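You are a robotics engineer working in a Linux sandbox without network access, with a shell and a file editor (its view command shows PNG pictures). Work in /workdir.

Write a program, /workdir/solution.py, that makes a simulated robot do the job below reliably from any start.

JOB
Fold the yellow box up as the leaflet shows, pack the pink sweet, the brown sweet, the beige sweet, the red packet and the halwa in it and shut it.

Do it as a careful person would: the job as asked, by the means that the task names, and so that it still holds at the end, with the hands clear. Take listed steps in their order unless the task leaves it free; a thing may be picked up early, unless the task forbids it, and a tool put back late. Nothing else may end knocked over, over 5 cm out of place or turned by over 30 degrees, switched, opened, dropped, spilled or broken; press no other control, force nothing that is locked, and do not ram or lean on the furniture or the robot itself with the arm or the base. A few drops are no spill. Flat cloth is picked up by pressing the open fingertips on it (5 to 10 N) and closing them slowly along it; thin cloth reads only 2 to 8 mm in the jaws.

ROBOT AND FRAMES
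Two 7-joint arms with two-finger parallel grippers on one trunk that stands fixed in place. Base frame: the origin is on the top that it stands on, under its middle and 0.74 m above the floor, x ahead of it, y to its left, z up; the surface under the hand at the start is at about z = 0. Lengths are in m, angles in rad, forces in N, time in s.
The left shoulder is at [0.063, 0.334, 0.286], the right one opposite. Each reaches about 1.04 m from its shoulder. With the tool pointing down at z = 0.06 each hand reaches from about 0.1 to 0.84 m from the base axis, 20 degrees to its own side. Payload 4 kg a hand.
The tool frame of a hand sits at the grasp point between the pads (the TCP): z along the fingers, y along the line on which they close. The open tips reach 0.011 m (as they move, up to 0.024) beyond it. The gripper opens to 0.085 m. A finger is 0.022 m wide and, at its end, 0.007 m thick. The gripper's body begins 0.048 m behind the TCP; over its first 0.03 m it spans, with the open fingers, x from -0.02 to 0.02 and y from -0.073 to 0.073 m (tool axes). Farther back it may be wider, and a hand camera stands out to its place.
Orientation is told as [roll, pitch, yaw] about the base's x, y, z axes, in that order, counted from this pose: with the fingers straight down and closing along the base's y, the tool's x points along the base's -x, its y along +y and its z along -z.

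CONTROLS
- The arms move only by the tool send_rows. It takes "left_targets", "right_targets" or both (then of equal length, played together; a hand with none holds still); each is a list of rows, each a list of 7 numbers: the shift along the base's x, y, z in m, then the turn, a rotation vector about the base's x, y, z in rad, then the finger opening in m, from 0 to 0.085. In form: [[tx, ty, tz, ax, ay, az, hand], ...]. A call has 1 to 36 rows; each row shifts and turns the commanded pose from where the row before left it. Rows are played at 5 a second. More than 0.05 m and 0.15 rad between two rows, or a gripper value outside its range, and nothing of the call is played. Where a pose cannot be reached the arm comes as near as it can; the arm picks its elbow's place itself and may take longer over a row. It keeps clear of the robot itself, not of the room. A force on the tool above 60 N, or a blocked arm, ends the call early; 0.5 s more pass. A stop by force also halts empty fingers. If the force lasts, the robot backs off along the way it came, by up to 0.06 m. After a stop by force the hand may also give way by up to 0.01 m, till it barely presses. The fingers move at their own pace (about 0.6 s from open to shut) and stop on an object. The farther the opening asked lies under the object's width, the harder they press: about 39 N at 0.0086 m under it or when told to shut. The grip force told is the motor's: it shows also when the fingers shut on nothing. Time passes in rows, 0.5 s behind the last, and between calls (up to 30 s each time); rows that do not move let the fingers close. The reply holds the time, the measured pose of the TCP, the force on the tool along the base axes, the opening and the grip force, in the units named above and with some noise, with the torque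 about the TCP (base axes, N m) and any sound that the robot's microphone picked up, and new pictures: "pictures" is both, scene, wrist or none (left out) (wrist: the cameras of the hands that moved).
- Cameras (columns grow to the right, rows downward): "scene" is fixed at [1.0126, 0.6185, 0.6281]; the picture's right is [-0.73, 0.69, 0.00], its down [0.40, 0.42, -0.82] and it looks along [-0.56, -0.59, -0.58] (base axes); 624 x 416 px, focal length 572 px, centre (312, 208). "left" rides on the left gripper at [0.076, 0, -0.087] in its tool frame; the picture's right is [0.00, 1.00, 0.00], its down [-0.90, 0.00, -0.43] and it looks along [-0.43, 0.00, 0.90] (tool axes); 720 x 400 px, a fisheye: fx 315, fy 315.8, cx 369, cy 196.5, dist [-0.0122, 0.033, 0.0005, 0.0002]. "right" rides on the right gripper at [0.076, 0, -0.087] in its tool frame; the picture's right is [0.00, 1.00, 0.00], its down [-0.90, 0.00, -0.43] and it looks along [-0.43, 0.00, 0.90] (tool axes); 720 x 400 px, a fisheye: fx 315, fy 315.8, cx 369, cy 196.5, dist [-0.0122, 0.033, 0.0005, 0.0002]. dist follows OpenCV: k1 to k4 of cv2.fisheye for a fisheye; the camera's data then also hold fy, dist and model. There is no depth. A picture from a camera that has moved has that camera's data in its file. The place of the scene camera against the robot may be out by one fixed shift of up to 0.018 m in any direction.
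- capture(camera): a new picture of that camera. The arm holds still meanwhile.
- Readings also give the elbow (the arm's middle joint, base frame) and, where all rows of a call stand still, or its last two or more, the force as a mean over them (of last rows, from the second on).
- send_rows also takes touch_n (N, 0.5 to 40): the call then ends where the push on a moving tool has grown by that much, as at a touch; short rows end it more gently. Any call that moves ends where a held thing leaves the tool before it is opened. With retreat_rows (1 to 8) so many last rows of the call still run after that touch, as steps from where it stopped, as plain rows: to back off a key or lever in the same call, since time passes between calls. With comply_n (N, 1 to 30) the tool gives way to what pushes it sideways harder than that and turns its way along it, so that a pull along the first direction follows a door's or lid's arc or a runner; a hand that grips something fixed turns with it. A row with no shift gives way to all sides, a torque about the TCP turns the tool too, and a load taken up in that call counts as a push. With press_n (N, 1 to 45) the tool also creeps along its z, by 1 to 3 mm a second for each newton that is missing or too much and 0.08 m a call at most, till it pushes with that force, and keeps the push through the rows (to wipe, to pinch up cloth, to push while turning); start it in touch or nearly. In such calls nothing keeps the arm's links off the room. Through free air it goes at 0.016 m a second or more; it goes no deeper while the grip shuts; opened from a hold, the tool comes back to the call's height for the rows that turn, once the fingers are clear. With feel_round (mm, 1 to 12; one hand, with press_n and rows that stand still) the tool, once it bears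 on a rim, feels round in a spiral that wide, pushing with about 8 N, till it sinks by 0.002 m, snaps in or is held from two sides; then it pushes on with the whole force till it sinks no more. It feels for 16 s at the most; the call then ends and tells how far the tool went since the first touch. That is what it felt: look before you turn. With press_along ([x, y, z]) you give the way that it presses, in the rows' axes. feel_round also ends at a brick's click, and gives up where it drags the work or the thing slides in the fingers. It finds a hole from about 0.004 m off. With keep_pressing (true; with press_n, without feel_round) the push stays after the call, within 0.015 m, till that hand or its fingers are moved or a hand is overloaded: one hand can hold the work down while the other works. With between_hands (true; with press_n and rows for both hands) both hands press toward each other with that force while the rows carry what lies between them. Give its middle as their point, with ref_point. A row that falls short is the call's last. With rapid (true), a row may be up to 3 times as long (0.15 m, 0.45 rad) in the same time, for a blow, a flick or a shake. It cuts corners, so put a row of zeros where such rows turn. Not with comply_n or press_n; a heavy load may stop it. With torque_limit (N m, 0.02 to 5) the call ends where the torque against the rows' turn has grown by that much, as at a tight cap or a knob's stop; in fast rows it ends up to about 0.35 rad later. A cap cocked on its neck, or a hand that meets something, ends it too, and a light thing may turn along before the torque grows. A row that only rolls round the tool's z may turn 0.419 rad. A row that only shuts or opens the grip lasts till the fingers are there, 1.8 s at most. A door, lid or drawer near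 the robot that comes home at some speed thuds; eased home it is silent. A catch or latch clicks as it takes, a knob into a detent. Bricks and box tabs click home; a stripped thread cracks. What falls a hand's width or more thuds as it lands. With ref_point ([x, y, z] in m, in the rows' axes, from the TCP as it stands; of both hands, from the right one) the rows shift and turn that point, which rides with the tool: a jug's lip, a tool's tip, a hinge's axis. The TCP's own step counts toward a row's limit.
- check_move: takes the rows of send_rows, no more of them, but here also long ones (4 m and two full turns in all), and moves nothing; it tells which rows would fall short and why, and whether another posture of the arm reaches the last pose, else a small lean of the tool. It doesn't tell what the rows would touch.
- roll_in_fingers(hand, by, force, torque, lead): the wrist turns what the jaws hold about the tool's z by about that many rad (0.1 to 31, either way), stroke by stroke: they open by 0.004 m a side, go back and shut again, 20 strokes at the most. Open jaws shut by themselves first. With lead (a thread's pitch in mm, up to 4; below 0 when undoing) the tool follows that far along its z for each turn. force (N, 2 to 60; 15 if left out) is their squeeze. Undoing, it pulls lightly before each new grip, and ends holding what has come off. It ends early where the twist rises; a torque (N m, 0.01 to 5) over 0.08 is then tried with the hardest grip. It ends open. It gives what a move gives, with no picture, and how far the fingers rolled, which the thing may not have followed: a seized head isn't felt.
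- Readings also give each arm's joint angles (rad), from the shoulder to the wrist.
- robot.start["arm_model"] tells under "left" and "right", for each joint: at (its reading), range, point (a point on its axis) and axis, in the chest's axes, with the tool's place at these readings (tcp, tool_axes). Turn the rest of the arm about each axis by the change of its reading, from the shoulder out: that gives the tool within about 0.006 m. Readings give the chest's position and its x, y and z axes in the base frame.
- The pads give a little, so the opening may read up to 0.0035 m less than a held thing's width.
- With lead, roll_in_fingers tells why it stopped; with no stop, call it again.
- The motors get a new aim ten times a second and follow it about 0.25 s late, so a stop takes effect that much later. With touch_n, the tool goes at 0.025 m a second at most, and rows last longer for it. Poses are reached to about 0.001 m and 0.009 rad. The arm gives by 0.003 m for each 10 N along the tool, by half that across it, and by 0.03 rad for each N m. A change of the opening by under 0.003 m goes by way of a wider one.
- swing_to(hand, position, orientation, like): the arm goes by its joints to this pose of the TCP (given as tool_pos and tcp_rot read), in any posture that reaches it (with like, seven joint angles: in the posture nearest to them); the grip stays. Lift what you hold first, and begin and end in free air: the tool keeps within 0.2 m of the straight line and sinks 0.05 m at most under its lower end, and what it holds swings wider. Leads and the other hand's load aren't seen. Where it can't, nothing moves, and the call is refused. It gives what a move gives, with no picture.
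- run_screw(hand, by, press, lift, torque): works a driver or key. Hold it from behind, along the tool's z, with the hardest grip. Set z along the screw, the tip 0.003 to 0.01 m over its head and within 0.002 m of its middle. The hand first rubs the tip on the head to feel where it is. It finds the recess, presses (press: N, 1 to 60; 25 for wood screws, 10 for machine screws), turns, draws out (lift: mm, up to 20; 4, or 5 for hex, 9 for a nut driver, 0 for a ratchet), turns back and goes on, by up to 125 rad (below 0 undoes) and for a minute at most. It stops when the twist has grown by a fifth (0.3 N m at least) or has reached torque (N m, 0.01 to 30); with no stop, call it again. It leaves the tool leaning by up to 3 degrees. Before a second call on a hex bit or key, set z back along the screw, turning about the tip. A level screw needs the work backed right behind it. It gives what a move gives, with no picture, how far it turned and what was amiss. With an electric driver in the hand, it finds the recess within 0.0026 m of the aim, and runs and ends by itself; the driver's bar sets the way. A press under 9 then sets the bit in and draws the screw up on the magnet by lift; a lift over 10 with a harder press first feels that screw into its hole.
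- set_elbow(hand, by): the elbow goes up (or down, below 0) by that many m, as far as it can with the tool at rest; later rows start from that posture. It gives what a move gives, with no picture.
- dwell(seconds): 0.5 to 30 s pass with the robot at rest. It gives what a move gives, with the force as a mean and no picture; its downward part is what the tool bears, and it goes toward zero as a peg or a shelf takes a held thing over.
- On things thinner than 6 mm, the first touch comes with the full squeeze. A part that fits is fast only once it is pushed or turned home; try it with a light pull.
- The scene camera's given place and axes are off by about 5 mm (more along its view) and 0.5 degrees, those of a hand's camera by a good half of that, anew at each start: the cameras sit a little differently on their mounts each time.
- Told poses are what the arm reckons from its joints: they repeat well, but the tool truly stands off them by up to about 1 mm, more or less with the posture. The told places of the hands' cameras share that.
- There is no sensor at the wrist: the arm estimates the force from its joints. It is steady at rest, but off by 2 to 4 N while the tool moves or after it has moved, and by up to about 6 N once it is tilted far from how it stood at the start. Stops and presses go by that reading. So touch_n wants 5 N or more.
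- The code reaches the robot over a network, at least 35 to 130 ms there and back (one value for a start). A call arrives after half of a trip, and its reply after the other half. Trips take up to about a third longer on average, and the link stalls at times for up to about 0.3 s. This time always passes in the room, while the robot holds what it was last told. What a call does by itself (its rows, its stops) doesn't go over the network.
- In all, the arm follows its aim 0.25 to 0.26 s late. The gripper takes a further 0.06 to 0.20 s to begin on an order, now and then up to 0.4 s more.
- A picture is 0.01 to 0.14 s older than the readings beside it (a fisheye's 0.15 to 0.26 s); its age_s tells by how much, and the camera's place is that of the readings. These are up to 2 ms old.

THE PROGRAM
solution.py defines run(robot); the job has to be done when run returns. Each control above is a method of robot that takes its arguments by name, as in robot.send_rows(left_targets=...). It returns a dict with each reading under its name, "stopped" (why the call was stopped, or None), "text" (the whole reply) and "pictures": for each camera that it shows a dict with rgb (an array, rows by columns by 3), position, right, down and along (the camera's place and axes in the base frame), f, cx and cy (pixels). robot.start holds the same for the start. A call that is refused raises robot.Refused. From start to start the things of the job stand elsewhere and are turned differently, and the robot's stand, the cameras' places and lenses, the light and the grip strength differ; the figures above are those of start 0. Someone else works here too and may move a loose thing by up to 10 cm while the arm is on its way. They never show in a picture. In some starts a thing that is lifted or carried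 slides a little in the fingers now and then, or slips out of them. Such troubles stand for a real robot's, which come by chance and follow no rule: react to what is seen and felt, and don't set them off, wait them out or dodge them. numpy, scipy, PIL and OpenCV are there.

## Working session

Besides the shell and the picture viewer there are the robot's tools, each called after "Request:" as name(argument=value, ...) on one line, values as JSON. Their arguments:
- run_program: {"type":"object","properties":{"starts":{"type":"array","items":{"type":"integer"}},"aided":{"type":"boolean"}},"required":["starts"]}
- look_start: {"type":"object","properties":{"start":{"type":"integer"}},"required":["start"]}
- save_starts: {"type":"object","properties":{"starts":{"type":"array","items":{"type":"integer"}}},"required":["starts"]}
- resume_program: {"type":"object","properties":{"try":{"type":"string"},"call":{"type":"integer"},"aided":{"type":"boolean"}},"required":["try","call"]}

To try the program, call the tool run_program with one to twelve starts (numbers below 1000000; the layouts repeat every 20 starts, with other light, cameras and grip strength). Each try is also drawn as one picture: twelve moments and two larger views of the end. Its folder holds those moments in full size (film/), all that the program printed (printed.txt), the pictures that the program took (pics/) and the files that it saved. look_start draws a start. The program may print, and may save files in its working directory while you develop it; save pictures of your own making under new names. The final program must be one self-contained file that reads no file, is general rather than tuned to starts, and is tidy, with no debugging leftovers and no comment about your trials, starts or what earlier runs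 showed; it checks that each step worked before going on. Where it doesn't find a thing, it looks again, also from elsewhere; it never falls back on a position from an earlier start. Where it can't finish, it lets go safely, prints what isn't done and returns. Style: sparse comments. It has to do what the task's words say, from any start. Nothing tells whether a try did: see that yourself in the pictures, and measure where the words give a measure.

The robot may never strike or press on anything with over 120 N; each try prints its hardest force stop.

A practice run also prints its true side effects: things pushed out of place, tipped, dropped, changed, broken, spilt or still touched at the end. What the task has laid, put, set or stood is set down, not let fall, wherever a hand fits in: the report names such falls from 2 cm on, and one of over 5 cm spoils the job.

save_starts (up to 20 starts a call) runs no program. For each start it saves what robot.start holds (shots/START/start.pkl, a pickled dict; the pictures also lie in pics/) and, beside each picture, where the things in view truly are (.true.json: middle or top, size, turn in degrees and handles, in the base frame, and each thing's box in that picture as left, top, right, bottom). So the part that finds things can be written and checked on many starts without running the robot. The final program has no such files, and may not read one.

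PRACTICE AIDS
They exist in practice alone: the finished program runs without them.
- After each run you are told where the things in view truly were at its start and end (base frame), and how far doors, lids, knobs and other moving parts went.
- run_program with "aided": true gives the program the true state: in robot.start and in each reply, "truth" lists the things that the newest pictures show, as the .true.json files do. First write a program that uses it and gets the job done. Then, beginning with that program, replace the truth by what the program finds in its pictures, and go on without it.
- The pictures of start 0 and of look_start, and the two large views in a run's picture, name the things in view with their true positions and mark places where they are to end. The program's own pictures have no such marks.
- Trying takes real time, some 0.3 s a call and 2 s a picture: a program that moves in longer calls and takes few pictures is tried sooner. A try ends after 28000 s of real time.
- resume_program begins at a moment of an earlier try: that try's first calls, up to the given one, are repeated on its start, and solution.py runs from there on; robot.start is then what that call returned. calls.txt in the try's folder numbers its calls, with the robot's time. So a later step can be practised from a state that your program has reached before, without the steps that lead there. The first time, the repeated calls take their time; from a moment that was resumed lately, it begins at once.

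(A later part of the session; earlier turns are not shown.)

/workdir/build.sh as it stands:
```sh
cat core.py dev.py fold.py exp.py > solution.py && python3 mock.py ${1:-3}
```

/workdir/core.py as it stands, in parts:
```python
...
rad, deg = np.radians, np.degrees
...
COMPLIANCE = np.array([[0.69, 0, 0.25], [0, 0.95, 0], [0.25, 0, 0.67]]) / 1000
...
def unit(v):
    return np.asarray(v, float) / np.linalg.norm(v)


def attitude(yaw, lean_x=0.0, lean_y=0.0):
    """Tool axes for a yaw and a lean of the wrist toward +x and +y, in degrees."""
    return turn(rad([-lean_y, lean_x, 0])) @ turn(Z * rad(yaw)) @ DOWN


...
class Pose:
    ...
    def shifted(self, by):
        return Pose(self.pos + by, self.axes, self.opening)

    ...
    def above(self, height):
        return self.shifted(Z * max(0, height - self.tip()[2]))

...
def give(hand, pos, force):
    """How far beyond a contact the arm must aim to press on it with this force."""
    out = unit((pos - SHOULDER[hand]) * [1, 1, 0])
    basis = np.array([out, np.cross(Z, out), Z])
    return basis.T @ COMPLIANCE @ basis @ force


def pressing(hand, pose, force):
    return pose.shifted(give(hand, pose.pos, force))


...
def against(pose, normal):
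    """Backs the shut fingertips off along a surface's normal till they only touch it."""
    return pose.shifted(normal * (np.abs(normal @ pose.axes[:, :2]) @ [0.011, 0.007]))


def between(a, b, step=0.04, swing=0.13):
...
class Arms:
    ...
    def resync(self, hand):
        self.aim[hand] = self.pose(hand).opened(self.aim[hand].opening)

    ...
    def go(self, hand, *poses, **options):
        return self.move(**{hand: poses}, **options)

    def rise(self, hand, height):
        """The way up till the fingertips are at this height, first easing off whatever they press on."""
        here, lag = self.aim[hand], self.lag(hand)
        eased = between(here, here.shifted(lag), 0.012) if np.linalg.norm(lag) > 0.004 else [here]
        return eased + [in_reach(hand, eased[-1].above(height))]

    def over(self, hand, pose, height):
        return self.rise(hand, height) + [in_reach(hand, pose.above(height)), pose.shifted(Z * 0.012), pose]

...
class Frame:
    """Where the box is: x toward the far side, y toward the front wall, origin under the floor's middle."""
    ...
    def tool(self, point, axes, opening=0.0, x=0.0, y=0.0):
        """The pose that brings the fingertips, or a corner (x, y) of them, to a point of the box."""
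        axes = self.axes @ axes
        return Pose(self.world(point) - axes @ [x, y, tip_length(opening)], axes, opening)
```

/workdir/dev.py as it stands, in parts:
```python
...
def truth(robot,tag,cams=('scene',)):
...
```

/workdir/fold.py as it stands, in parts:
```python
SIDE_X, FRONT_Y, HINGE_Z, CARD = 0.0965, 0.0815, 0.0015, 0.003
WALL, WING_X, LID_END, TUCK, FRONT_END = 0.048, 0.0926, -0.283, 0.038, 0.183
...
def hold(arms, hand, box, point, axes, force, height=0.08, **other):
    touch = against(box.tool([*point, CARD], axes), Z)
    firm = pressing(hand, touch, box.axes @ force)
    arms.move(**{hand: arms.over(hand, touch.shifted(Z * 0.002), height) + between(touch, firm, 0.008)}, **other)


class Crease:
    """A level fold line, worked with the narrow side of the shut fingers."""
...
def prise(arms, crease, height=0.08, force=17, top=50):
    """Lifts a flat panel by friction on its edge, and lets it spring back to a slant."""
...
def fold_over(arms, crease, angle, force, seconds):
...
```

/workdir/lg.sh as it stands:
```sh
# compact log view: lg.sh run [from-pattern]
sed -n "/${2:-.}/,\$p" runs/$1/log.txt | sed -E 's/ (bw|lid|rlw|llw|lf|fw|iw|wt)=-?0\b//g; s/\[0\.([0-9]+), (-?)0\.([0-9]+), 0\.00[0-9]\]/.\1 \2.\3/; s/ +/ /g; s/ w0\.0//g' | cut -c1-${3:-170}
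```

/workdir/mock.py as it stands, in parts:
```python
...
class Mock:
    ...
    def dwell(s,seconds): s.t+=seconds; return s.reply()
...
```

```bash
cd /workdir
python3 - <<'EOF'
s=open('core.py').read()
s=s.replace("    return basis.T @ COMPLIANCE @ basis @ force\n","    beyond = basis.T @ COMPLIANCE @ basis @ force\n    return beyond * min(1, 0.029 / (np.linalg.norm(beyond) + 1e-9))\n")
open('core.py','w').write(s)
s=open('fold.py').read()
s+='''

def behind_lid(box, hinge_z, radius, angle):
    """The slanted right fingers against the outside of the lid, on an arc about the back fold or the lid's."""
    along = Z * np.sin(rad(angle)) - Y * np.cos(rad(angle))
    normal = -Z * np.cos(rad(angle)) - Y * np.sin(rad(angle))
    point = [0, -FRONT_Y, hinge_z] + along * radius + normal * CARD / 2
    pose = against(box.tool(point, attitude(-270, 0, -35)), box.axes @ normal)
    return pose.above(0.009)


def lid_arc(box, first):
    return [behind_lid(box, HINGE_Z, np.interp(a, [25, 70], [0.19, 0.165]), a) for a in range(first, 116, 5)]
'''
open('fold.py','w').write(s)
EOF
cat > exp.py <<'EOF'
PACKING_PLACE = Frame(0.575, -0.05, 0)
def run(robot):
    CUR['want']=PACKING_PLACE; arms=Arms(robot); box=truth(robot,'start'); arms.aim['right'].opening=0; arms.aim['left'].opening=0
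    arms.go('left',arms.aim['left'].shifted(Z*0.03),arms.aim['left'].shifted(Z*0.06)); arms.resync('left')
    for side in (-1,):
        axes=attitude(-180)
        hold(arms,'left',box,(-side*0.045,-0.185),attitude(-90,-8,28),[side*11,0,-45],right=arms.rise('right',0.085)+[box.tool([0.06,-0.29,0.085],axes),box.tool([side*0.15,-0.27,0.085],axes)])
        c=Crease('right',box,(side*WING_X,-0.222),side*X,TUCK,axes)
        ok=prise(arms,c,force=15)
        box=c.box=truth(robot,'released')
        fold_over(arms,c,175,12,6)
        box=truth(robot,'rest')
    axes=attitude(-270)
    hold(arms,'left',box,(0,-0.185),attitude(-90,-8,28),[0,-11,-45],right=arms.rise('right',0.085)+[box.tool([-0.05,-0.34,0.085],attitude(-200)),box.tool([0,-0.34,0.085],axes)])
    c=Crease('right',box,(0,LID_END),-Y,TUCK,axes)
    if prise(arms,c):
        box=c.box=truth(robot,'released')
        fold_over(arms,c,175,12,6)
    box=truth(robot,'rest')
    hold(arms,'left',box,(0,0.03),attitude(-90,-8,20),[0,-4,-35]); box=truth(robot,'held')
    c=Crease('right',box,(0,-FRONT_Y-WALL),-Y,0.155,axes)
    prise(arms,c,force=10,top=42)
    box=truth(robot,'released')
    arc=lid_arc(box,0)
    arms.go('right',arc[0].shifted(box.axes@[0,-0.035,0.015]),arc[0].shifted(box.axes@[0,-0.03,0]),*arc[:10]); truth(robot,'45')
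    arms.go('right',*arc[10:19]); truth(robot,'90')
    arms.go('right',*arc[19:]); robot.dwell(seconds=4); truth(robot,'115')
    arms.go('right',*arc[:8:-1]); box=truth(robot,'rest',('scene','left','right'))
    axes=attitude(-90,-8,25)
    top=against(box.tool([0,0.087,0.0495],axes),box.axes@unit([0,0,1]))
    top=box.tool([0,0.087,0.0495],axes)
    arms.go('left',*arms.over('left',top.shifted(Z*0.004),0.08),*between(top,pressing('left',top,box.axes@[0,-3,-20]),0.008)); truth(robot,'held')
    arms.go('right',*arc[9:]); truth(robot,'115')
    at=lambda a: behind_lid(box,HINGE_Z+WALL,np.interp(a,[125,170],[0.122,0.135]),a)
    arms.go('right',*[at(a) for a in range(130,156,5)]); truth(robot,'155')
    for a in (165,172,177,180):
        arms.go('right',at(a),step=0.008); truth(robot,'%d'%a)
    for f in (8,16,25):
        arms.go('right',pressing('right',at(180),-f*Z),step=0.004); truth(robot,'press %d'%f)
    robot.dwell(seconds=3)
    arms.go('right',at(180),at(177),step=0.005); truth(robot,'eased')
    arms.go('right',at(170),at(160),at(160).shifted([0,-0.05,0.05])); truth(robot,'off')
    arms.go('left',*arms.rise('left',0.15)); robot.dwell(seconds=10); truth(robot,'end',('scene','left','right'))
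EOF
sh build.sh 11 | tail; sed -n 111,122p runs/021_start11/calls.txt
```

```text
ok: t=101 calls=36 pics=0
call 2 gap -6 plug link [ 0.617 -0.224  0.101] [ 0.593 -0.276  0.142]
111 210.8 s capture
112 215.8 s send_rows
113 219.2 s send_rows
114 222.7 s send_rows
115 222.8 s capture
116 224.0 s send_rows
117 224.1 s capture
118 229.3 s send_rows
119 235.9 s dwell
120 236.0 s capture
121 238.0 s send_rows
122 238.1 s capture
```

Request:
resume_program(try="021_start11", call=121, aided=true)

```text
start 11: the program ran to its end; ended at 343 s after 67 calls; force stops 0; side effects: none; picture: runs/022_start11/film.png
truly, at the start (base frame, m): yellow box middle [0.6, 0.009, 0.002], turned 149.0 degrees; sweet middle [0.296, 0.451, 0.014], turned -13.0 degrees; yellow box inside top [0.599, 0.007, 0.003], turned 149.0 degrees; sweet middle [0.389, 0.429, 0.014], turned -13.0 degrees; sweet middle [0.481, 0.408, 0.013], turned -13.0 degrees; red packet middle [0.416, 0.339, 0.014], turned -13.0 degrees; halwa middle [0.318, 0.361, 0.015], turned -103.0 degrees; sweet box leaflet middle [0.263, -0.007, 0.133], turned 78.0 degrees; sweet tray middle [0.376, 0.389, 0.005], turned -103.0 degrees; yellow box right back ear middle [0.442, -0.018, 0.002], turned to 0.0 degrees (shut 90.0, open 0.0); yellow box right side middle [0.497, 0.072, 0.002], turned to 0.0 degrees (shut 90.0, open 0.0); yellow box right lid wing middle [0.396, -0.112, 0.002], turned to 0.0 degrees (shut 90.0, open 0.0); yellow box right front ear middle [0.553, 0.163, 0.002], turned to -0.0 degrees (shut 90.0, open 0.0); yellow box back wall middle [0.545, -0.082, 0.002], turned to -0.0 degrees (shut 90.0, open 0.0); yellow box lid middle [0.492, -0.167, 0.002], turned to 0.0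 degrees (shut 90.0, open 0.0); yellow box front wall middle [0.655, 0.099, 0.002], turned to -0.0 degrees (shut 90.0, open 0.0)
truly, at the end (base frame, m): yellow box middle [0.576, -0.044, 0.002], turned -180.0 degrees; sweet middle [0.296, 0.451, 0.014], turned -13.0 degrees; yellow box inside top [0.576, -0.046, 0.003], turned -180.0 degrees; sweet middle [0.389, 0.429, 0.014], turned -13.0 degrees; sweet middle [0.481, 0.408, 0.013], turned -13.0 degrees; red packet middle [0.416, 0.339, 0.014], turned -13.0 degrees; halwa middle [0.318, 0.361, 0.015], turned -103.0 degrees; yellow box wall top middle [0.576, 0.034, 0.05], turned to 77.6 degrees (shut 90.0, open 0.0); yellow box inner wall middle [0.576, 0.031, 0.027], turned to 101.4 degrees (shut 90.0, open 0.0); yellow box front wall middle [0.576, 0.038, 0.026], turned to 89.5 degrees (shut 90.0, open 0.0); yellow box right front ear middle [0.508, 0.034, 0.026], turned to 89.6 degrees (shut 90.0, open 0.0); yellow box left front ear middle [0.644, 0.034, 0.026], turned to 89.6 degrees (shut 90.0, open 0.0); yellow box right back ear middle [0.506, -0.128, 0.026], turned to 79.1 degrees (shut 90.0, open 0.0); yellow box left back ear middle [0.647, -0.127, 0.026], turned to 79.4 degrees (shut 90.0, open 0.0); yellow box right side middle [0.479, -0.044, 0.026], turned to 88.8 degrees (shut 90.0, open 0.0); yellow box left side middle [0.673, -0.044, 0.026], turned to 88.8 degrees (shut 90.0, open 0.0)
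truly, parts that move: yellow box right back ear turns from 90 (shut) to 0 (open) degrees: 0 at the start, 0 to 79.3 on the way, 79.1 at the end; yellow box right side turns from 90 (shut) to 0 (open) degrees: 0 at the start, 0 to 88.9 on the way, 88.8 at the end; yellow box right lid wing turns from 90 (shut) to 0 (open) degrees: 0 at the start, 0 to 172 on the way, 101.9 at the end; yellow box right front ear turns from 90 (shut) to 0 (open) degrees: -0 at the start, -0 to 89.6 on the way, 89.6 at the end; yellow box back wall turns from 90 (shut) to 0 (open) degrees: -0 at the start, -0.1 to 0.1 on the way, -0 at the end; yellow box lid turns from 90 (shut) to 0 (open) degrees: 0 at the start, -0.1 to 0.2 on the way, -0 at the end; yellow box front wall turns from 90 (shut) to 0 (open) degrees: -0 at the start, -0 to 89.8 on the way, 89.5 at the end; yellow box wall top turns from 90 (shut) to 0 (open) degrees: 79.7 at the start, 77.6 to 79.7 on the way, 77.6 at the end
```

```bash
cd /workdir && sh lg.sh 022_start11 . 300 | sed -E 's/ (lbe|rbe|lfe|rfe|ls|rs|wt|iw|fw)=[0-9]+//g'; tail -1 runs/022_start11/calls.txt
```

```text
# start .579 -.05 180.0 0 llw=102
 239.3 l tip[ -45 -175 40] e29/2 F[-2 -1 -2] 
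 242.5 l tip[ 44 -184 8] e27/3 F[ 8 -3 20] r tip[-150 -270 85] e0/0 F[ 0 0 -2] 
 245.9 r tip[-144 -222 0] e12/2 F[-17 0 7] 
 249.3 r tip[-133 -223 26] e10/2 F[-14 -2 6] 
# prised True .578 -.044 -180.0 0 llw=102 rlw=41
 250.6 r tip[-148 -228 4] e1/0 F[ 0 1 -1] 
# released .577 -.044 -180.0 0 llw=102 rlw=17
 255.9 r tip[ -77 -221 6] e9/1 F[-2 -1 15] 
# over .577 -.044 -180.0 0 llw=102 rlw=172
 264.7 r tip[-108 -221 68] e1/0 F[ 1 1 -2] 
# rest .577 -.044 -180.0 0 llw=102 rlw=102
 268.7 l tip[ 0 -185 8] e27/2 F[-4 8 30] r tip[ 0 -339 86] e1/0 F[ 0 0 -1] 
 271.9 r tip[ 0 -334 0] e17/2 F[ -1 -22 4] 
 275.3 r tip[ -3 -309 24] e3/0 F[ 1 -4 3] 
# prised False .576 -.044 -180.0 0 llw=102 lf=69 rlw=102
 276.6 r tip[ 1 -339 3] e1/0 F[ 0 0 -1] 
# rest .576 -.044 -180.0 0 llw=102 lf=32 rlw=102
 280.9 l tip[ 0 32 6] e23/1 F[-4 4 32] 
# held .576 -.044 -180.0 0 lf=32
 284.5 r tip[ 1 -291 3] e7/1 F[-2 -7 8] 
 287.9 r tip[ -1 -247 103] e1/0 F[ 1 -1 -1] 
# prised False .576 -.044 -180.0 0 lf=13
 289.6 r tip[ 0 -303 11] e0/0 F[1 1 0] 
# released .576 -.044 -180.0 0 lf=13
 293.5 r tip[ 0 -216 119] e1/0 F[-1 0 0] 
# 45 .576 -.044 -180.0 0
 296.1 r tip[ 0 -92 167] e0/0 F[-1 0 -2] 
# 90 .576 -.044 -180.0 0
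 297.8 r tip[ -1 -18 154] e1/0 F[-1 0 -1] 
# 115 .576 -.044 -180.0 0
 306.1 r tip[ 0 -216 120] e1/0 F[-1 1 0] 
# rest .576 -.044 -180.0 0
 309.1 l tip[-1 86 48] e12/1 F[-4 1 18] 
# held .576 -.044 -180.0 0 llw=102 rlw=102
 312.8 r tip[ 0 -18 154] e1/0 F[ 0 1 -2] 
# 115 .576 -.044 -180.0 0
 314.7 r tip[ 0 35 108] e0/0 F[ 0 2 -2] 
# 155 .576 -.044 -180.0 0
 316.0 r tip[-1 47 90] e1/0 F[-1 1 0] 
# 165 .576 -.044 -180.0 0
 317.3 r tip[-1 52 75] e1/0 F[-1 2 0] 
# 172 .576 -.044 -180.0 0
 318.5 r tip[-1 53 64] e1/0 F[-1 1 -1] 
# 177 .576 -.044 -180.0 0
 319.4 r tip[-1 54 57] e1/0 F[-1 2 -1] 
# 180 .576 -.044 -180.0 0
 320.5 r tip[-1 53 53] e1/0 F[ 0 2 -2] 
# press 8 .576 -.044 -180.0 0
 321.6 r tip[-4 52 47] e1/0 F[ 1 2 -1] 
# press 16 .576 -.044 -180.0 0
 322.7 r tip[-5 50 40] e0/0 F[ 0 2 -2] 
# press 25 .576 -.044 -180.0 0
 328.5 r tip[ 0 53 64] e0/0 F[ 0 1 -2] 
# eased .576 -.044 -180.0 0
 330.8 r tip[ 0 -7 149] e1/0 F[-1 1 0] 
# off .576 -.044 -180.0 0
 332.4 l tip[ -1 88 151] e1/0 F[-1 -2 -2] 
# end .576 -.044 -180.0 0
188 343.4 s capture
```

```bash
cd /workdir && python3 - <<'EOF'
s=open('exp.py').read()
a=s.index("    arms.go('left',arms.aim['left'].shifted(Z*0.03)"); b=s.index("    hold(arms,'left',box,(0,0.03)")
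s=s[:a]+"""    axes=attitude(-270)
    touch=against(box.tool([0,-0.185,CARD],attitude(-90,-8,28)),Z); arms.aim['left']=pressing('left',touch,box.axes@[0,-11,-45])
    c=Crease('right',box,(0,LID_END),-Y,TUCK,axes)
    fold_over(arms,c,175,12,6)
    box=truth(robot,'rest')
"""+s[b:]
open('exp.py','w').write(s)
EOF
sh build.sh 11 | tail; grep -n ' 276\.' runs/022_start11/calls.txt
```

```text
ok: t=129 calls=33 pics=0
139:139 276.6 s send_rows
140:140 276.7 s capture
```

Request:
resume_program(try="022_start11", call=139, aided=true)

```text
start 11: the program ran to its end; ended at 358 s after 54 calls; force stops 0; side effects: none; picture: runs/023_start11/film.png
truly, at the start (base frame, m): yellow box middle [0.6, 0.009, 0.002], turned 149.0 degrees; sweet middle [0.296, 0.451, 0.014], turned -13.0 degrees; yellow box inside top [0.599, 0.007, 0.003], turned 149.0 degrees; sweet middle [0.389, 0.429, 0.014], turned -13.0 degrees; sweet middle [0.481, 0.408, 0.013], turned -13.0 degrees; red packet middle [0.416, 0.339, 0.014], turned -13.0 degrees; halwa middle [0.318, 0.361, 0.015], turned -103.0 degrees; sweet box leaflet middle [0.263, -0.007, 0.133], turned 78.0 degrees; sweet tray middle [0.376, 0.389, 0.005], turned -103.0 degrees; yellow box right back ear middle [0.442, -0.018, 0.002], turned to 0.0 degrees (shut 90.0, open 0.0); yellow box right side middle [0.497, 0.072, 0.002], turned to 0.0 degrees (shut 90.0, open 0.0); yellow box right lid wing middle [0.396, -0.112, 0.002], turned to 0.0 degrees (shut 90.0, open 0.0); yellow box right front ear middle [0.553, 0.163, 0.002], turned to -0.0 degrees (shut 90.0, open 0.0); yellow box back wall middle [0.545, -0.082, 0.002], turned to -0.0 degrees (shut 90.0, open 0.0); yellow box lid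 middle [0.492, -0.167, 0.002], turned to 0.0 degrees (shut 90.0, open 0.0); yellow box front wall middle [0.655, 0.099, 0.002], turned to -0.0 degrees (shut 90.0, open 0.0)
truly, at the end (base frame, m): yellow box middle [0.577, -0.045, 0.002], turned -180.0 degrees; sweet middle [0.296, 0.451, 0.014], turned -13.0 degrees; yellow box inside top [0.577, -0.047, 0.003], turned -180.0 degrees; sweet middle [0.389, 0.429, 0.014], turned -13.0 degrees; sweet middle [0.481, 0.408, 0.013], turned -13.0 degrees; red packet middle [0.416, 0.339, 0.014], turned -13.0 degrees; halwa middle [0.318, 0.361, 0.015], turned -103.0 degrees; yellow box wall top middle [0.577, 0.034, 0.05], turned to 77.5 degrees (shut 90.0, open 0.0); yellow box inner wall middle [0.577, 0.03, 0.027], turned to 101.4 degrees (shut 90.0, open 0.0); yellow box front wall middle [0.577, 0.037, 0.026], turned to 89.6 degrees (shut 90.0, open 0.0); yellow box right front ear middle [0.509, 0.033, 0.026], turned to 89.6 degrees (shut 90.0, open 0.0); yellow box left front ear middle [0.644, 0.034, 0.026], turned to 89.6 degrees (shut 90.0, open 0.0); yellow box left back ear middle [0.648, -0.128, 0.026], turned to 79.8 degrees (shut 90.0, open 0.0); yellow box right back ear middle [0.507, -0.128, 0.026], turned to 79.5 degrees (shut 90.0, open 0.0); yellow box left side middle [0.674, -0.045, 0.026], turned to 88.8 degrees (shut 90.0, open 0.0); yellow box right side middle [0.48, -0.045, 0.026], turned to 88.8 degrees (shut 90.0, open 0.0)
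truly, parts that move: yellow box right back ear turns from 90 (shut) to 0 (open) degrees: 0 at the start, 0 to 80.1 on the way, 79.5 at the end; yellow box right side turns from 90 (shut) to 0 (open) degrees: 0 at the start, 0 to 88.9 on the way, 88.8 at the end; yellow box right lid wing turns from 90 (shut) to 0 (open) degrees: 0 at the start, 0 to 172 on the way, 101.9 at the end; yellow box right front ear turns from 90 (shut) to 0 (open) degrees: -0 at the start, -0 to 89.6 on the way, 89.6 at the end; yellow box back wall turns from 90 (shut) to 0 (open) degrees: -0 at the start, -0.1 to 15.4 on the way, 4 at the end; yellow box lid turns from 90 (shut) to 0 (open) degrees: 0 at the start, 0 to 87.2 on the way, 29.6 at the end; yellow box front wall turns from 90 (shut) to 0 (open) degrees: -0 at the start, -0 to 89.7 on the way, 89.6 at the end; yellow box left lid wing turns from 90 (shut) to 0 (open) degrees: 102 at the start, 101.9 to 102.2 on the way, 101.9 at the end
```

```bash
cd /workdir && sh lg.sh 023_start11 . 300 | sed -E 's/ (lbe|rbe|lfe|rfe|ls|rs|wt|iw|fw)=[0-9]+//g'; tail -1 runs/023_start11/calls.txt
```

```text
# start .576 -.044 -180.0 0 llw=102 lf=32 rlw=102
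 282.0 r tip[ 0 -267 6] e9/1 F[-1 -1 13] 
# over .576 -.044 -180.0 0 llw=102 lf=172 rlw=102
 291.4 r tip[ 0 -297 67] e1/0 F[-1 0 -2] 
# rest .576 -.044 -180.0 0 llw=102 lf=102 rlw=102
 295.8 l tip[ 1 31 6] e23/1 F[-5 3 32] 
# held .576 -.044 -180.0 0 llw=102 lf=102 rlw=102
 299.1 r tip[ 1 -295 0] e9/1 F[ -1 -10 4] 
 302.5 r tip[ 0 -254 104] e7/1 F[ 1 -7 4] 
# prised True .576 -.044 -180.0 0 llw=102 lid=43 lf=102 rlw=102
 305.0 r tip[ 1 -303 12] e1/0 F[ 0 -1 -1] 
# released .576 -.044 -180.0 0 llw=102 lid=10 lf=102 rlw=102
 308.9 r tip[ -1 -217 120] e1/0 F[ 0 2 -2] 
# 45 .576 -.045 -180.0 0 bw=14 llw=102 lid=41 lf=102 rlw=102
 311.6 r tip[ 0 -90 167] e1/0 F[-2 -2 -1] 
# 90 .577 -.045 -180.0 0 bw=15 llw=102 lid=87 lf=102 rlw=102
 313.3 r tip[ -2 -17 154] e1/0 F[ 0 1 -2] 
# 115 .577 -.045 -180.0 0 bw=4 llw=102 lid=36 lf=102 rlw=102
 321.8 r tip[ -1 -216 120] e0/0 F[1 2 0] 
# rest .577 -.045 -180.0 0 bw=4 llw=102 lid=30 lf=101 rlw=102
 324.7 l tip[ 1 87 48] e13/1 F[-3 1 17] 
# held .577 -.045 -180.0 0 llw=102 lid=30 lf=101
 328.4 r tip[ -1 -16 155] e1/0 F[ 1 1 -2] 
# 115 .577 -.045 -180.0 0 bw=4
 330.4 r tip[ 0 36 108] e0/0 F[-1 2 -1] 
# 155 .577 -.045 -180.0 0 bw=4
 331.7 r tip[ 0 47 90] e1/0 F[-1 1 -1] 
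# 165 .577 -.045 -180.0 0 bw=4
 332.8 r tip[ 0 51 76] e1/0 F[ 0 1 -1] 
# 172 .577 -.045 -180.0 0 bw=4
 333.9 r tip[ 0 53 64] e0/0 F[ 0 0 -1] 
# 177 .577 -.045 -180.0 0 bw=4
 334.8 r tip[ 0 54 58] e1/0 F[-1 0 -2] 
# 180 .577 -.045 -180.0 0 bw=4
 336.0 r tip[-2 53 53] e1/0 F[-1 0 -2] 
# press 8 .577 -.045 -180.0 0 bw=4
 337.1 r tip[-3 52 47] e1/0 F[-2 1 -1] 
# press 16 .577 -.045 -180.0 0 bw=4
 338.3 r tip[-5 51 41] e1/0 F[-2 1 -1] 
# press 25 .577 -.045 -180.0 0 bw=4
 343.8 r tip[ 1 54 65] e1/0 F[ 0 0 -1] 
# eased .577 -.045 -180.0 0 bw=4
 345.3 r tip[ 0 -9 149] e1/0 F[ 0 2 -2] 
# off .577 -.045 -180.0 0 bw=4
 347.2 l tip[ 1 88 150] e1/0 F[-1 -1 -1] 
# end .577 -.045 -180.0 0 bw=4
193 358.1 s capture
```

```bash
cd /workdir && python3 - <<'EOF'
s=open('fold.py').read()
s=s.replace("np.interp(a, [25, 70], [0.19, 0.165])","np.interp(a, [0, 10, 115], [0.185, 0.166, 0.176])")
open('fold.py','w').write(s)
s=open('exp.py').read()
a=s.index("    touch=against(box.tool([0,-0.185"); b=s.index("    arc=lid_arc")
s=s[:a]+"""    touch=against(box.tool([0,0.03,CARD],attitude(-90,-8,20)),Z); arms.aim['left']=pressing('left',touch,box.axes@[0,-4,-35])
"""+s[b:]
s=s.replace("*arc[:10]); truth(robot,'45')","*arc[:3]); truth(robot,'10')\n    for i in range(3,19,3): arms.go('right',*arc[i:i+3]); truth(robot,'%d'%(i*5+10))").replace("    arms.go('right',*arc[10:19]); truth(robot,'90')\n","").replace("*arc[19:]","*arc[21:]")
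s=s.replace("""    arms.go('right',*arc[9:]); truth(robot,'115')
    at=lambda a: behind_lid(box,HINGE_Z+WALL,np.interp(a,[125,170],[0.122,0.135]),a)
    arms.go('right',*[at(a) for a in range(130,156,5)]); truth(robot,'155')
    for a in (165,172,177,180):""","""    arms.go('right',behind_lid(box,HINGE_Z,0.15,35),behind_lid(box,HINGE_Z,0.13,50),*[behind_lid(box,HINGE_Z,np.interp(a,[55,110],[0.12,0.128]),a) for a in range(55,111,5)]); truth(robot,'110')
    at=lambda a: behind_lid(box,HINGE_Z+WALL,np.interp(a,[125,180],[0.086,0.135]),a)
    for a in (125,135,145,155,165,172,177,180):""")
open('exp.py','w').write(s)
EOF
sh build.sh 11 | tail; grep -n ' 305\.' runs/023_start11/calls.txt; cat exp.py
```

```text
ok: t=84 calls=31 pics=0
151:151 305.0 s send_rows
152:152 305.1 s capture
PACKING_PLACE = Frame(0.575, -0.05, 0)
def run(robot):
    CUR['want']=PACKING_PLACE; arms=Arms(robot); box=truth(robot,'start'); arms.aim['right'].opening=0; arms.aim['left'].opening=0
    axes=attitude(-270)
    touch=against(box.tool([0,0.03,CARD],attitude(-90,-8,20)),Z); arms.aim['left']=pressing('left',touch,box.axes@[0,-4,-35])
    arc=lid_arc(box,0)
    arms.go('right',arc[0].shifted(box.axes@[0,-0.035,0.015]),arc[0].shifted(box.axes@[0,-0.03,0]),*arc[:3]); truth(robot,'10')
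    for i in range(3,19,3): arms.go('right',*arc[i:i+3]); truth(robot,'%d'%(i*5+10))
    arms.go('right',*arc[21:]); robot.dwell(seconds=4); truth(robot,'115')
    arms.go('right',*arc[:8:-1]); box=truth(robot,'rest',('scene','left','right'))
    axes=attitude(-90,-8,25)
    top=against(box.tool([0,0.087,0.0495],axes),box.axes@unit([0,0,1]))
    top=box.tool([0,0.087,0.0495],axes)
    arms.go('left',*arms.over('left',top.shifted(Z*0.004),0.08),*between(top,pressing('left',top,box.axes@[0,-3,-20]),0.008)); truth(robot,'held')
    arms.go('right',behind_lid(box,HINGE_Z,0.15,35),behind_lid(box,HINGE_Z,0.13,50),*[behind_lid(box,HINGE_Z,np.interp(a,[55,110],[0.12,0.128]),a) for a in range(55,111,5)]); truth(robot,'110')
    at=lambda a: behind_lid(box,HINGE_Z+WALL,np.interp(a,[125,180],[0.086,0.135]),a)
    for a in (125,135,145,155,165,172,177,180):
        arms.go('right',at(a),step=0.008); truth(robot,'%d'%a)
    for f in (8,16,25):
        arms.go('right',pressing('right',at(180),-f*Z),step=0.004); truth(robot,'press %d'%f)
    robot.dwell(seconds=3)
    arms.go('right',at(180),at(177),step=0.005); truth(robot,'eased')
    arms.go('right',at(170),at(160),at(160).shifted([0,-0.05,0.05])); truth(robot,'off')
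    arms.go('left',*arms.rise('left',0.15)); robot.dwell(seconds=10); truth(robot,'end',('scene','left','right'))
```

Request:
resume_program(try="023_start11", call=151, aided=true)

```text
start 11: the program ran to its end; ended at 367 s after 58 calls; force stops 0; side effects: none; picture: runs/024_start11/film.png
truly, at the start (base frame, m): yellow box middle [0.6, 0.009, 0.002], turned 149.0 degrees; sweet middle [0.296, 0.451, 0.014], turned -13.0 degrees; yellow box inside top [0.599, 0.007, 0.003], turned 149.0 degrees; sweet middle [0.389, 0.429, 0.014], turned -13.0 degrees; sweet middle [0.481, 0.408, 0.013], turned -13.0 degrees; red packet middle [0.416, 0.339, 0.014], turned -13.0 degrees; halwa middle [0.318, 0.361, 0.015], turned -103.0 degrees; sweet box leaflet middle [0.263, -0.007, 0.133], turned 78.0 degrees; sweet tray middle [0.376, 0.389, 0.005], turned -103.0 degrees; yellow box right back ear middle [0.442, -0.018, 0.002], turned to 0.0 degrees (shut 90.0, open 0.0); yellow box right side middle [0.497, 0.072, 0.002], turned to 0.0 degrees (shut 90.0, open 0.0); yellow box right lid wing middle [0.396, -0.112, 0.002], turned to 0.0 degrees (shut 90.0, open 0.0); yellow box right front ear middle [0.553, 0.163, 0.002], turned to -0.0 degrees (shut 90.0, open 0.0); yellow box back wall middle [0.545, -0.082, 0.002], turned to -0.0 degrees (shut 90.0, open 0.0); yellow box lid middle [0.492, -0.167, 0.002], turned to 0.0 degrees (shut 90.0, open 0.0); yellow box front wall middle [0.655, 0.099, 0.002], turned to -0.0 degrees (shut 90.0, open 0.0)
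truly, at the end (base frame, m): yellow box middle [0.577, -0.045, 0.002], turned -180.0 degrees; sweet middle [0.296, 0.451, 0.014], turned -13.0 degrees; yellow box inside top [0.577, -0.047, 0.003], turned -180.0 degrees; sweet middle [0.389, 0.429, 0.014], turned -13.0 degrees; sweet middle [0.481, 0.408, 0.013], turned -13.0 degrees; red packet middle [0.416, 0.339, 0.014], turned -13.0 degrees; halwa middle [0.318, 0.361, 0.015], turned -103.0 degrees; yellow box wall top middle [0.576, 0.034, 0.05], turned to 77.5 degrees (shut 90.0, open 0.0); yellow box inner wall middle [0.576, 0.03, 0.027], turned to 101.4 degrees (shut 90.0, open 0.0); yellow box front wall middle [0.576, 0.037, 0.026], turned to 89.6 degrees (shut 90.0, open 0.0); yellow box right back ear middle [0.507, -0.128, 0.026], turned to 79.4 degrees (shut 90.0, open 0.0); yellow box left back ear middle [0.648, -0.128, 0.026], turned to 79.6 degrees (shut 90.0, open 0.0); yellow box left front ear middle [0.644, 0.034, 0.026], turned to 89.6 degrees (shut 90.0, open 0.0); yellow box right front ear middle [0.509, 0.033, 0.026], turned to 89.6 degrees (shut 90.0, open 0.0); yellow box right side middle [0.48, -0.045, 0.026], turned to 88.6 degrees (shut 90.0, open 0.0); yellow box left side middle [0.674, -0.044, 0.026], turned to 88.6 degrees (shut 90.0, open 0.0)
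truly, parts that move: yellow box right back ear turns from 90 (shut) to 0 (open) degrees: 0 at the start, 0 to 79.4 on the way, 79.4 at the end; yellow box right side turns from 90 (shut) to 0 (open) degrees: 0 at the start, 0 to 88.8 on the way, 88.6 at the end; yellow box right lid wing turns from 90 (shut) to 0 (open) degrees: 0 at the start, 0 to 102 on the way, 101.8 at the end; yellow box right front ear turns from 90 (shut) to 0 (open) degrees: -0 at the start, -0 to 89.6 on the way, 89.6 at the end; yellow box back wall turns from 90 (shut) to 0 (open) degrees: -0 at the start, -0.1 to 21.5 on the way, 2.5 at the end; yellow box lid turns from 90 (shut) to 0 (open) degrees: 0 at the start, 0 to 76.9 on the way, 28.3 at the end; yellow box front wall turns from 90 (shut) to 0 (open) degrees: -0 at the start, -0 to 89.6 on the way, 89.6 at the end; yellow box lid flap turns from 90 (shut) to 0 (open) degrees: 32.3 at the start, 32.3 to 172 on the way, 101.8 at the end
```

```bash
cd /workdir && sh lg.sh 024_start11 . 300 | sed -E 's/ (lbe|rbe|lfe|rfe|ls|rs|wt|iw|fw)=[0-9]+//g'; tail -1 runs/024_start11/calls.txt
```

```text
# start .576 -.044 -180.0 0 llw=102 lid=10 lf=102 rlw=102
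 307.5 r tip[ 1 -257 24] e11/0 F[ -3 -14 5] 
# 10 .577 -.044 -180.0 0 llw=102 lid=24 lf=102 rlw=102
 308.8 r tip[ -1 -237 62] e1/0 F[ 0 2 -2] 
# 25 .577 -.044 -180.0 0 bw=6 llw=102 lid=33 lf=102 rlw=102
 310.9 r tip[ -2 -218 100] e1/0 F[-2 -1 0] 
# 40 .577 -.044 -180.0 0 bw=13 llw=102 lid=38 lf=102 rlw=102
 312.2 r tip[ -2 -189 133] e1/0 F[-1 -1 -2] 
# 55 .577 -.044 -180.0 0 bw=21 llw=102 lid=46 lf=102 rlw=102
 313.5 r tip[ -2 -151 158] e1/0 F[ 0 0 -2] 
# 70 .577 -.044 -180.0 0 bw=22 llw=102 lid=63 lf=102 rlw=102
 314.8 r tip[ -1 -108 173] e0/0 F[ 0 1 -2] 
# 85 .577 -.044 -180.0 0 bw=19 llw=102 lid=77 lf=102 rlw=102
 316.9 r tip[ -1 -61 174] e1/0 F[-1 1 -1] 
# 100 .577 -.044 -180.0 0 bw=2 llw=102 lid=28 lf=102 rlw=102
 318.2 r tip[ -2 -13 164] e1/0 F[-2 1 -2] 
# 115 .577 -.045 -180.0 0 bw=2 llw=102 lid=28 lf=102 rlw=102
 326.8 r tip[ -1 -209 112] e1/0 F[ 0 1 -2] 
# rest .577 -.045 -180.0 0 bw=2 llw=102 lid=28 lf=102 rlw=102
 329.8 l tip[ 1 87 48] e13/1 F[ 0 1 15] 
# held .577 -.045 -180.0 0 llw=102 lid=28 lf=102
 333.3 r tip[ -1 -45 124] e1/0 F[1 0 0] 
# 110 .577 -.045 -180.0 0
 334.4 r tip[ -1 -37 122] e1/0 F[ 0 0 -1] 
# 125 .577 -.045 -180.0 0
 335.7 r tip[ 0 -16 119] e1/0 F[-1 -1 -2] 
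# 135 .577 -.045 -180.0 0
 337.0 r tip[ 0 3 109] e1/0 F[-3 0 -1] 
# 145 .577 -.045 -180.0 0
 338.3 r tip[ -1 19 100] e1/0 F[-1 0 -1] 
# 155 .577 -.045 -180.0 0
 339.7 r tip[ 0 35 86] e0/0 F[-1 0 -1] 
# 165 .577 -.045 -180.0 0
 340.8 r tip[-1 44 74] e1/0 F[-2 2 -2] 
# 172 .577 -.045 -180.0 0
 341.9 r tip[ 0 50 63] e1/0 F[-2 1 1] 
# 177 .577 -.045 -180.0 0
 342.8 r tip[-1 54 57] e1/0 F[-1 1 0] 
# 180 .577 -.045 -180.0 0
 343.9 r tip[-2 53 52] e1/0 F[0 0 0] 
# press 8 .577 -.045 -180.0 0
 345.1 r tip[-3 52 46] e1/0 F[-1 1 -1] 
# press 16 .577 -.045 -180.0 0
 346.2 r tip[-6 50 41] e1/0 F[-2 1 -2] 
# press 25 .577 -.045 -180.0 0
 351.7 r tip[ 0 50 64] e0/0 F[-2 1 -2] 
# eased .577 -.045 -180.0 0
 354.0 r tip[ 0 -22 143] e1/0 F[-1 0 -3] 
# off .577 -.045 -180.0 0
 355.8 l tip[ 2 88 150] e2/0 F[ 0 -1 -1] 
# end .577 -.045 -180.0 0
209 366.7 s capture
```

```bash
cd /workdir
cat > exp.py <<'EOF'
PACKING_PLACE = Frame(0.575, -0.05, 0)
SLANT = attitude(-270, 0, -25)
def ray(a): return Z * np.sin(rad(a)) - Y * np.cos(rad(a))
def lid_hinge(wall): return np.array([0, -FRONT_Y, HINGE_Z]) + WALL * ray(wall)
def corner(box, point, force=(0,0,0)):
    return pressing('right', box.tool(point, SLANT, x=-0.011), box.axes @ force)
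def on_lid(box, wall, lid, radius):
    normal = -ray(wall + lid + 90)
    return against(box.tool(lid_hinge(wall) + radius * ray(wall + lid) + normal * CARD / 2, SLANT), box.axes @ normal)
def run(robot):
    CUR['want']=PACKING_PLACE; arms=Arms(robot); box=truth(robot,'start'); arms.aim['right'].opening=0; arms.aim['left'].opening=0
    touch=against(box.tool([0,0.03,CARD],attitude(-90,-8,20)),Z); arms.aim['left']=pressing('left',touch,box.axes@[0,-4,-35])
    h=lid_hinge(0)
    arms.go('right',corner(box,[0,-0.3,0.11]),corner(box,[0,-0.3,0.015]),*[corner(box,h+0.138*ray(a)) for a in range(6,91,6)]); truth(robot,'lid up')
    arms.go('right',corner(box,h+[0,-0.002,0.02]),corner(box,h+[0,-0.002,0.009]),step=0.02); truth(robot,'root')
    def at(b,f): return corner(box,lid_hinge(b)+[0,-0.0015,np.interp(b,[35,65],[0.009,-0.008])],-f*ray(b)+3*ray(b+90)*min(1,b/10))
    arms.go('right',at(0,5),at(0,10),at(0,14),at(0,14)); truth(robot,'pushed')
    for bs in ((4,8,12,16,20),(25,30,35,40),(45,50,55,60),(66,72,78,84,90)):
        arms.go('right',*[at(b,np.interp(b,[30,60],[14,0])) for b in bs]); truth(robot,'b%d'%bs[-1])
    robot.dwell(seconds=5); truth(robot,'dwelt')
    arms.go('right',*[at(b,0) for b in (80,65,50)],at(50,0).shifted([0,-0.04,0])); box=truth(robot,'rest',('scene','left','right'))
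    axes=attitude(-90,-8,25)
    top=box.tool([0,0.087,0.0495],axes)
    arms.go('left',*arms.over('left',top.shifted(Z*0.004),0.08),*between(top,pressing('left',top,box.axes@[0,-4,-25]),0.008)); truth(robot,'held')
    arms.go('right',on_lid(box,35,35,0.012))
    for w,l,r in ((50,42,0.012),(70,52,0.012),(90,60,0.014),(92,70,0.022),(92,80,0.03),(92,86,0.036),(92,90,0.042)):
        arms.go('right',pressing('right',on_lid(box,w,l,r),box.axes@ray(w+l+90)*np.interp(w,[50,90],[0,6])),step=0.004); truth(robot,'%d %d'%(w,l))
    for r,f in ((0.07,8),(0.11,8),(0.145,8),(0.145,20)):
        arms.go('right',pressing('right',on_lid(box,90,90,r),box.axes@[0,3,-f]),step=0.006); truth(robot,'press %.3f %d'%(r,f))
    robot.dwell(seconds=3)
    arms.go('right',on_lid(box,90,90,0.145),on_lid(box,90,87,0.145),step=0.005); truth(robot,'eased')
    arms.go('right',on_lid(box,90,70,0.14),on_lid(box,80,50,0.14),on_lid(box,50,40,0.14)); truth(robot,'off')
    arms.go('left',*arms.rise('left',0.15)); robot.dwell(seconds=5); truth(robot,'end',('scene','left','right'))
EOF
sh build.sh 11 | tail; grep -n ' 326\.' runs/024_start11/calls.txt
```

```text
ok: t=85 calls=30 pics=0
170:170 326.8 s send_rows
171:171 326.9 s capture
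```

Request:
resume_program(try="023_start11", call=151, aided=true)

```text
start 11: the program ran to its end; ended at 367 s after 56 calls; force stops 0; side effects: none; picture: runs/025_start11/film.png
truly, at the start (base frame, m): yellow box middle [0.6, 0.009, 0.002], turned 149.0 degrees; sweet middle [0.296, 0.451, 0.014], turned -13.0 degrees; yellow box inside top [0.599, 0.007, 0.003], turned 149.0 degrees; sweet middle [0.389, 0.429, 0.014], turned -13.0 degrees; sweet middle [0.481, 0.408, 0.013], turned -13.0 degrees; red packet middle [0.416, 0.339, 0.014], turned -13.0 degrees; halwa middle [0.318, 0.361, 0.015], turned -103.0 degrees; sweet box leaflet middle [0.263, -0.007, 0.133], turned 78.0 degrees; sweet tray middle [0.376, 0.389, 0.005], turned -103.0 degrees; yellow box right back ear middle [0.442, -0.018, 0.002], turned to 0.0 degrees (shut 90.0, open 0.0); yellow box right side middle [0.497, 0.072, 0.002], turned to 0.0 degrees (shut 90.0, open 0.0); yellow box right lid wing middle [0.396, -0.112, 0.002], turned to 0.0 degrees (shut 90.0, open 0.0); yellow box right front ear middle [0.553, 0.163, 0.002], turned to -0.0 degrees (shut 90.0, open 0.0); yellow box back wall middle [0.545, -0.082, 0.002], turned to -0.0 degrees (shut 90.0, open 0.0); yellow box lid middle [0.492, -0.167, 0.002], turned to 0.0 degrees (shut 90.0, open 0.0); yellow box front wall middle [0.655, 0.099, 0.002], turned to -0.0 degrees (shut 90.0, open 0.0)
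truly, at the end (base frame, m): yellow box middle [0.578, -0.044, 0.002], turned -180.0 degrees; sweet middle [0.296, 0.451, 0.014], turned -13.0 degrees; yellow box inside top [0.578, -0.046, 0.003], turned -180.0 degrees; sweet middle [0.389, 0.429, 0.014], turned -13.0 degrees; sweet middle [0.481, 0.408, 0.013], turned -13.0 degrees; red packet middle [0.416, 0.339, 0.014], turned -13.0 degrees; halwa middle [0.318, 0.361, 0.015], turned -103.0 degrees; yellow box lid flap middle [0.578, -0.087, 0.173], turned to 101.7 degrees (shut 90.0, open 0.0); yellow box lid middle [0.578, -0.129, 0.112], turned to 57.3 degrees (shut 90.0, open 0.0); yellow box wall top middle [0.577, 0.035, 0.05], turned to 75.6 degrees (shut 90.0, open 0.0); yellow box right lid wing middle [0.49, -0.112, 0.109], turned to 101.7 degrees (shut 90.0, open 0.0); yellow box left lid wing middle [0.667, -0.11, 0.109], turned to 101.7 degrees (shut 90.0, open 0.0); yellow box inner wall middle [0.577, 0.031, 0.028], turned to 103.3 degrees (shut 90.0, open 0.0); yellow box front wall middle [0.577, 0.038, 0.026], turned to 89.6 degrees (shut 90.0, open 0.0); yellow box back wall middle [0.578, -0.14, 0.021], turned to 52.3 degrees (shut 90.0, open 0.0); yellow box right back ear middle [0.509, -0.124, 0.026], turned to 86.8 degrees (shut 90.0, open 0.0)
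truly, parts that move: yellow box right back ear turns from 90 (shut) to 0 (open) degrees: 0 at the start, 0 to 90.5 on the way, 86.8 at the end; yellow box right side turns from 90 (shut) to 0 (open) degrees: 0 at the start, 0 to 89.5 on the way, 89.5 at the end; yellow box right lid wing turns from 90 (shut) to 0 (open) degrees: 0 at the start, 0 to 101.9 on the way, 101.7 at the end; yellow box right front ear turns from 90 (shut) to 0 (open) degrees: -0 at the start, -0 to -0 on the way, -0 at the end; yellow box back wall turns from 90 (shut) to 0 (open) degrees: -0 at the start, -0 to 90.6 on the way, 52.3 at the end; yellow box lid turns from 90 (shut) to 0 (open) degrees: 0 at the start, 0 to 92.8 on the way, 57.3 at the end; yellow box front wall turns from 90 (shut) to 0 (open) degrees: -0 at the start, -0 to 90.5 on the way, 89.6 at the end; yellow box lid flap turns from 90 (shut) to 0 (open) degrees: 102.1 at the start, 101.7 to 118.5 on the way, 101.7 at the end
```

```bash
cd /workdir && sh lg.sh 025_start11 . 300 | sed -E 's/ (lbe|rbe|lfe|rfe|ls|rs|wt|iw|fw)=[0-9]+//g'; tail -1 runs/025_start11/calls.txt
```

```text
# start .576 -.044 -180.0 0 llw=102 lid=10 lf=102 rlw=102
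 310.1 r tip[ 0 -139 134] e1/0 F[-2 -1 -1] 
# lid up .576 -.044 -180.0 0 llw=102 lid=78 lf=102 rlw=102
 312.2 r tip[ -1 -142 5] e1/0 F[-1 -3 1] 
# root .577 -.044 -180.0 0 bw=3 llw=102 lid=83 rlw=102
 313.7 r tip[ -2 -141 5] e13/1 F[ -1 -17 1] 
# pushed .577 -.044 -180.0 0 bw=3 llw=102 lid=85 rlw=102
 315.4 r tip[ -1 -136 20] e10/1 F[ -1 -14 0] 
# b20 .577 -.044 -180.0 0 bw=22 llw=102 lid=85 rlw=102
 317.0 r tip[ -2 -129 32] e7/1 F[ -2 -10 2] 
# b40 .577 -.044 -180.0 0 bw=35 llw=102 lid=78 rlw=102
 318.5 r tip[ -1 -124 37] e9/1 F[ -7 -13 8] 
# b60 .577 -.044 -180.0 0 bw=44 llw=102 lid=73 rlw=102
 320.2 r tip[ 1 -91 45] e8/1 F[-2 -4 12] 
# b90 .577 -.044 -180.0 0 bw=90 llw=102 lid=35 lf=118 rlw=102
# dwelt .577 -.044 -180.0 0 bw=90 llw=102 lid=35 lf=118 rlw=102
 327.6 r tip[ -1 -161 35] e1/0 F[-1 0 -1] 
# rest .577 -.044 -180.0 0 bw=48 llw=102 lid=43 lf=103 rlw=102
 330.8 l tip[ 0 87 48] e16/1 F[-2 1 22] 
# held .578 -.044 -180.0 0 bw=48 llw=102 lid=43
 331.7 r tip[ -1 -136 35] e1/0 F[-1 1 0] 
 333.3 r tip[ -1 -122 49] e2/0 F[2 0 0] 
# 50 42 .578 -.044 -180.0 0 bw=50 llw=102 lid=43 lf=102
 336.4 r tip[ -3 -96 60] e1/0 F[ 0 -1 -1] 
# 70 52 .578 -.044 -180.0 0 bw=73 llw=102 lid=50 lf=102
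 338.5 r tip[ -3 -70 56] e2/0 F[ 0 -4 2] 
# 90 60 .578 -.044 -180.0 0 bw=90 llw=102 lid=65
 339.8 r tip[ -1 -62 58] e4/1 F[ 0 -5 4] 
# 92 70 .578 -.044 -180.0 0 bw=91 llw=102 lid=75
 341.1 r tip[ -1 -54 58] e5/0 F[-2 -6 5] 
# 92 80 .578 -.044 -180.0 0 bw=91 llw=102 lid=82
 342.2 r tip[ -1 -46 56] e4/0 F[-2 -3 5] 
# 92 86 .578 -.044 -180.0 0 bw=90 llw=102 lid=89
 343.4 r tip[ -1 -40 54] e5/0 F[-1 -3 7] 
# 92 90 .578 -.044 -180.0 0 bw=91 llw=102 lid=92
 345.1 r tip[-4 -9 53] e2/0 F[-1 -1 3] 
# press 0.070 8 .578 -.044 -180.0 0 bw=90 llw=102 lid=92
 347.2 r tip[-5 30 50] e2/0 F[ 0 -2 1] 
# press 0.110 8 .578 -.044 -180.0 0 bw=90 llw=102 lid=92
 349.9 r tip[-4 65 51] e1/0 F[ 0 0 -1] 
# press 0.145 8 .578 -.044 -180.0 0 bw=90 llw=102 lid=92
 351.0 r tip[-4 64 49] e6/0 F[1 1 5] 
# press 0.145 20 .578 -.044 -180.0 0 bw=90 llw=102 lid=93
 357.1 r tip[-2 63 62] e1/0 F[ 1 1 -2] 
# eased .578 -.044 -180.0 0 bw=88 llw=102 lid=89
 359.4 r tip[ -3 -123 178] e2/0 F[-1 1 -2] 
# off .578 -.044 -180.0 0 bw=52 llw=102 lid=57 lf=102
 361.3 l tip[ 0 87 151] e1/0 F[-1 -2 -2] 
# end .578 -.044 -180.0 0 bw=52 llw=102 lid=57 lf=102 rlw=102
207 367.2 s capture
```

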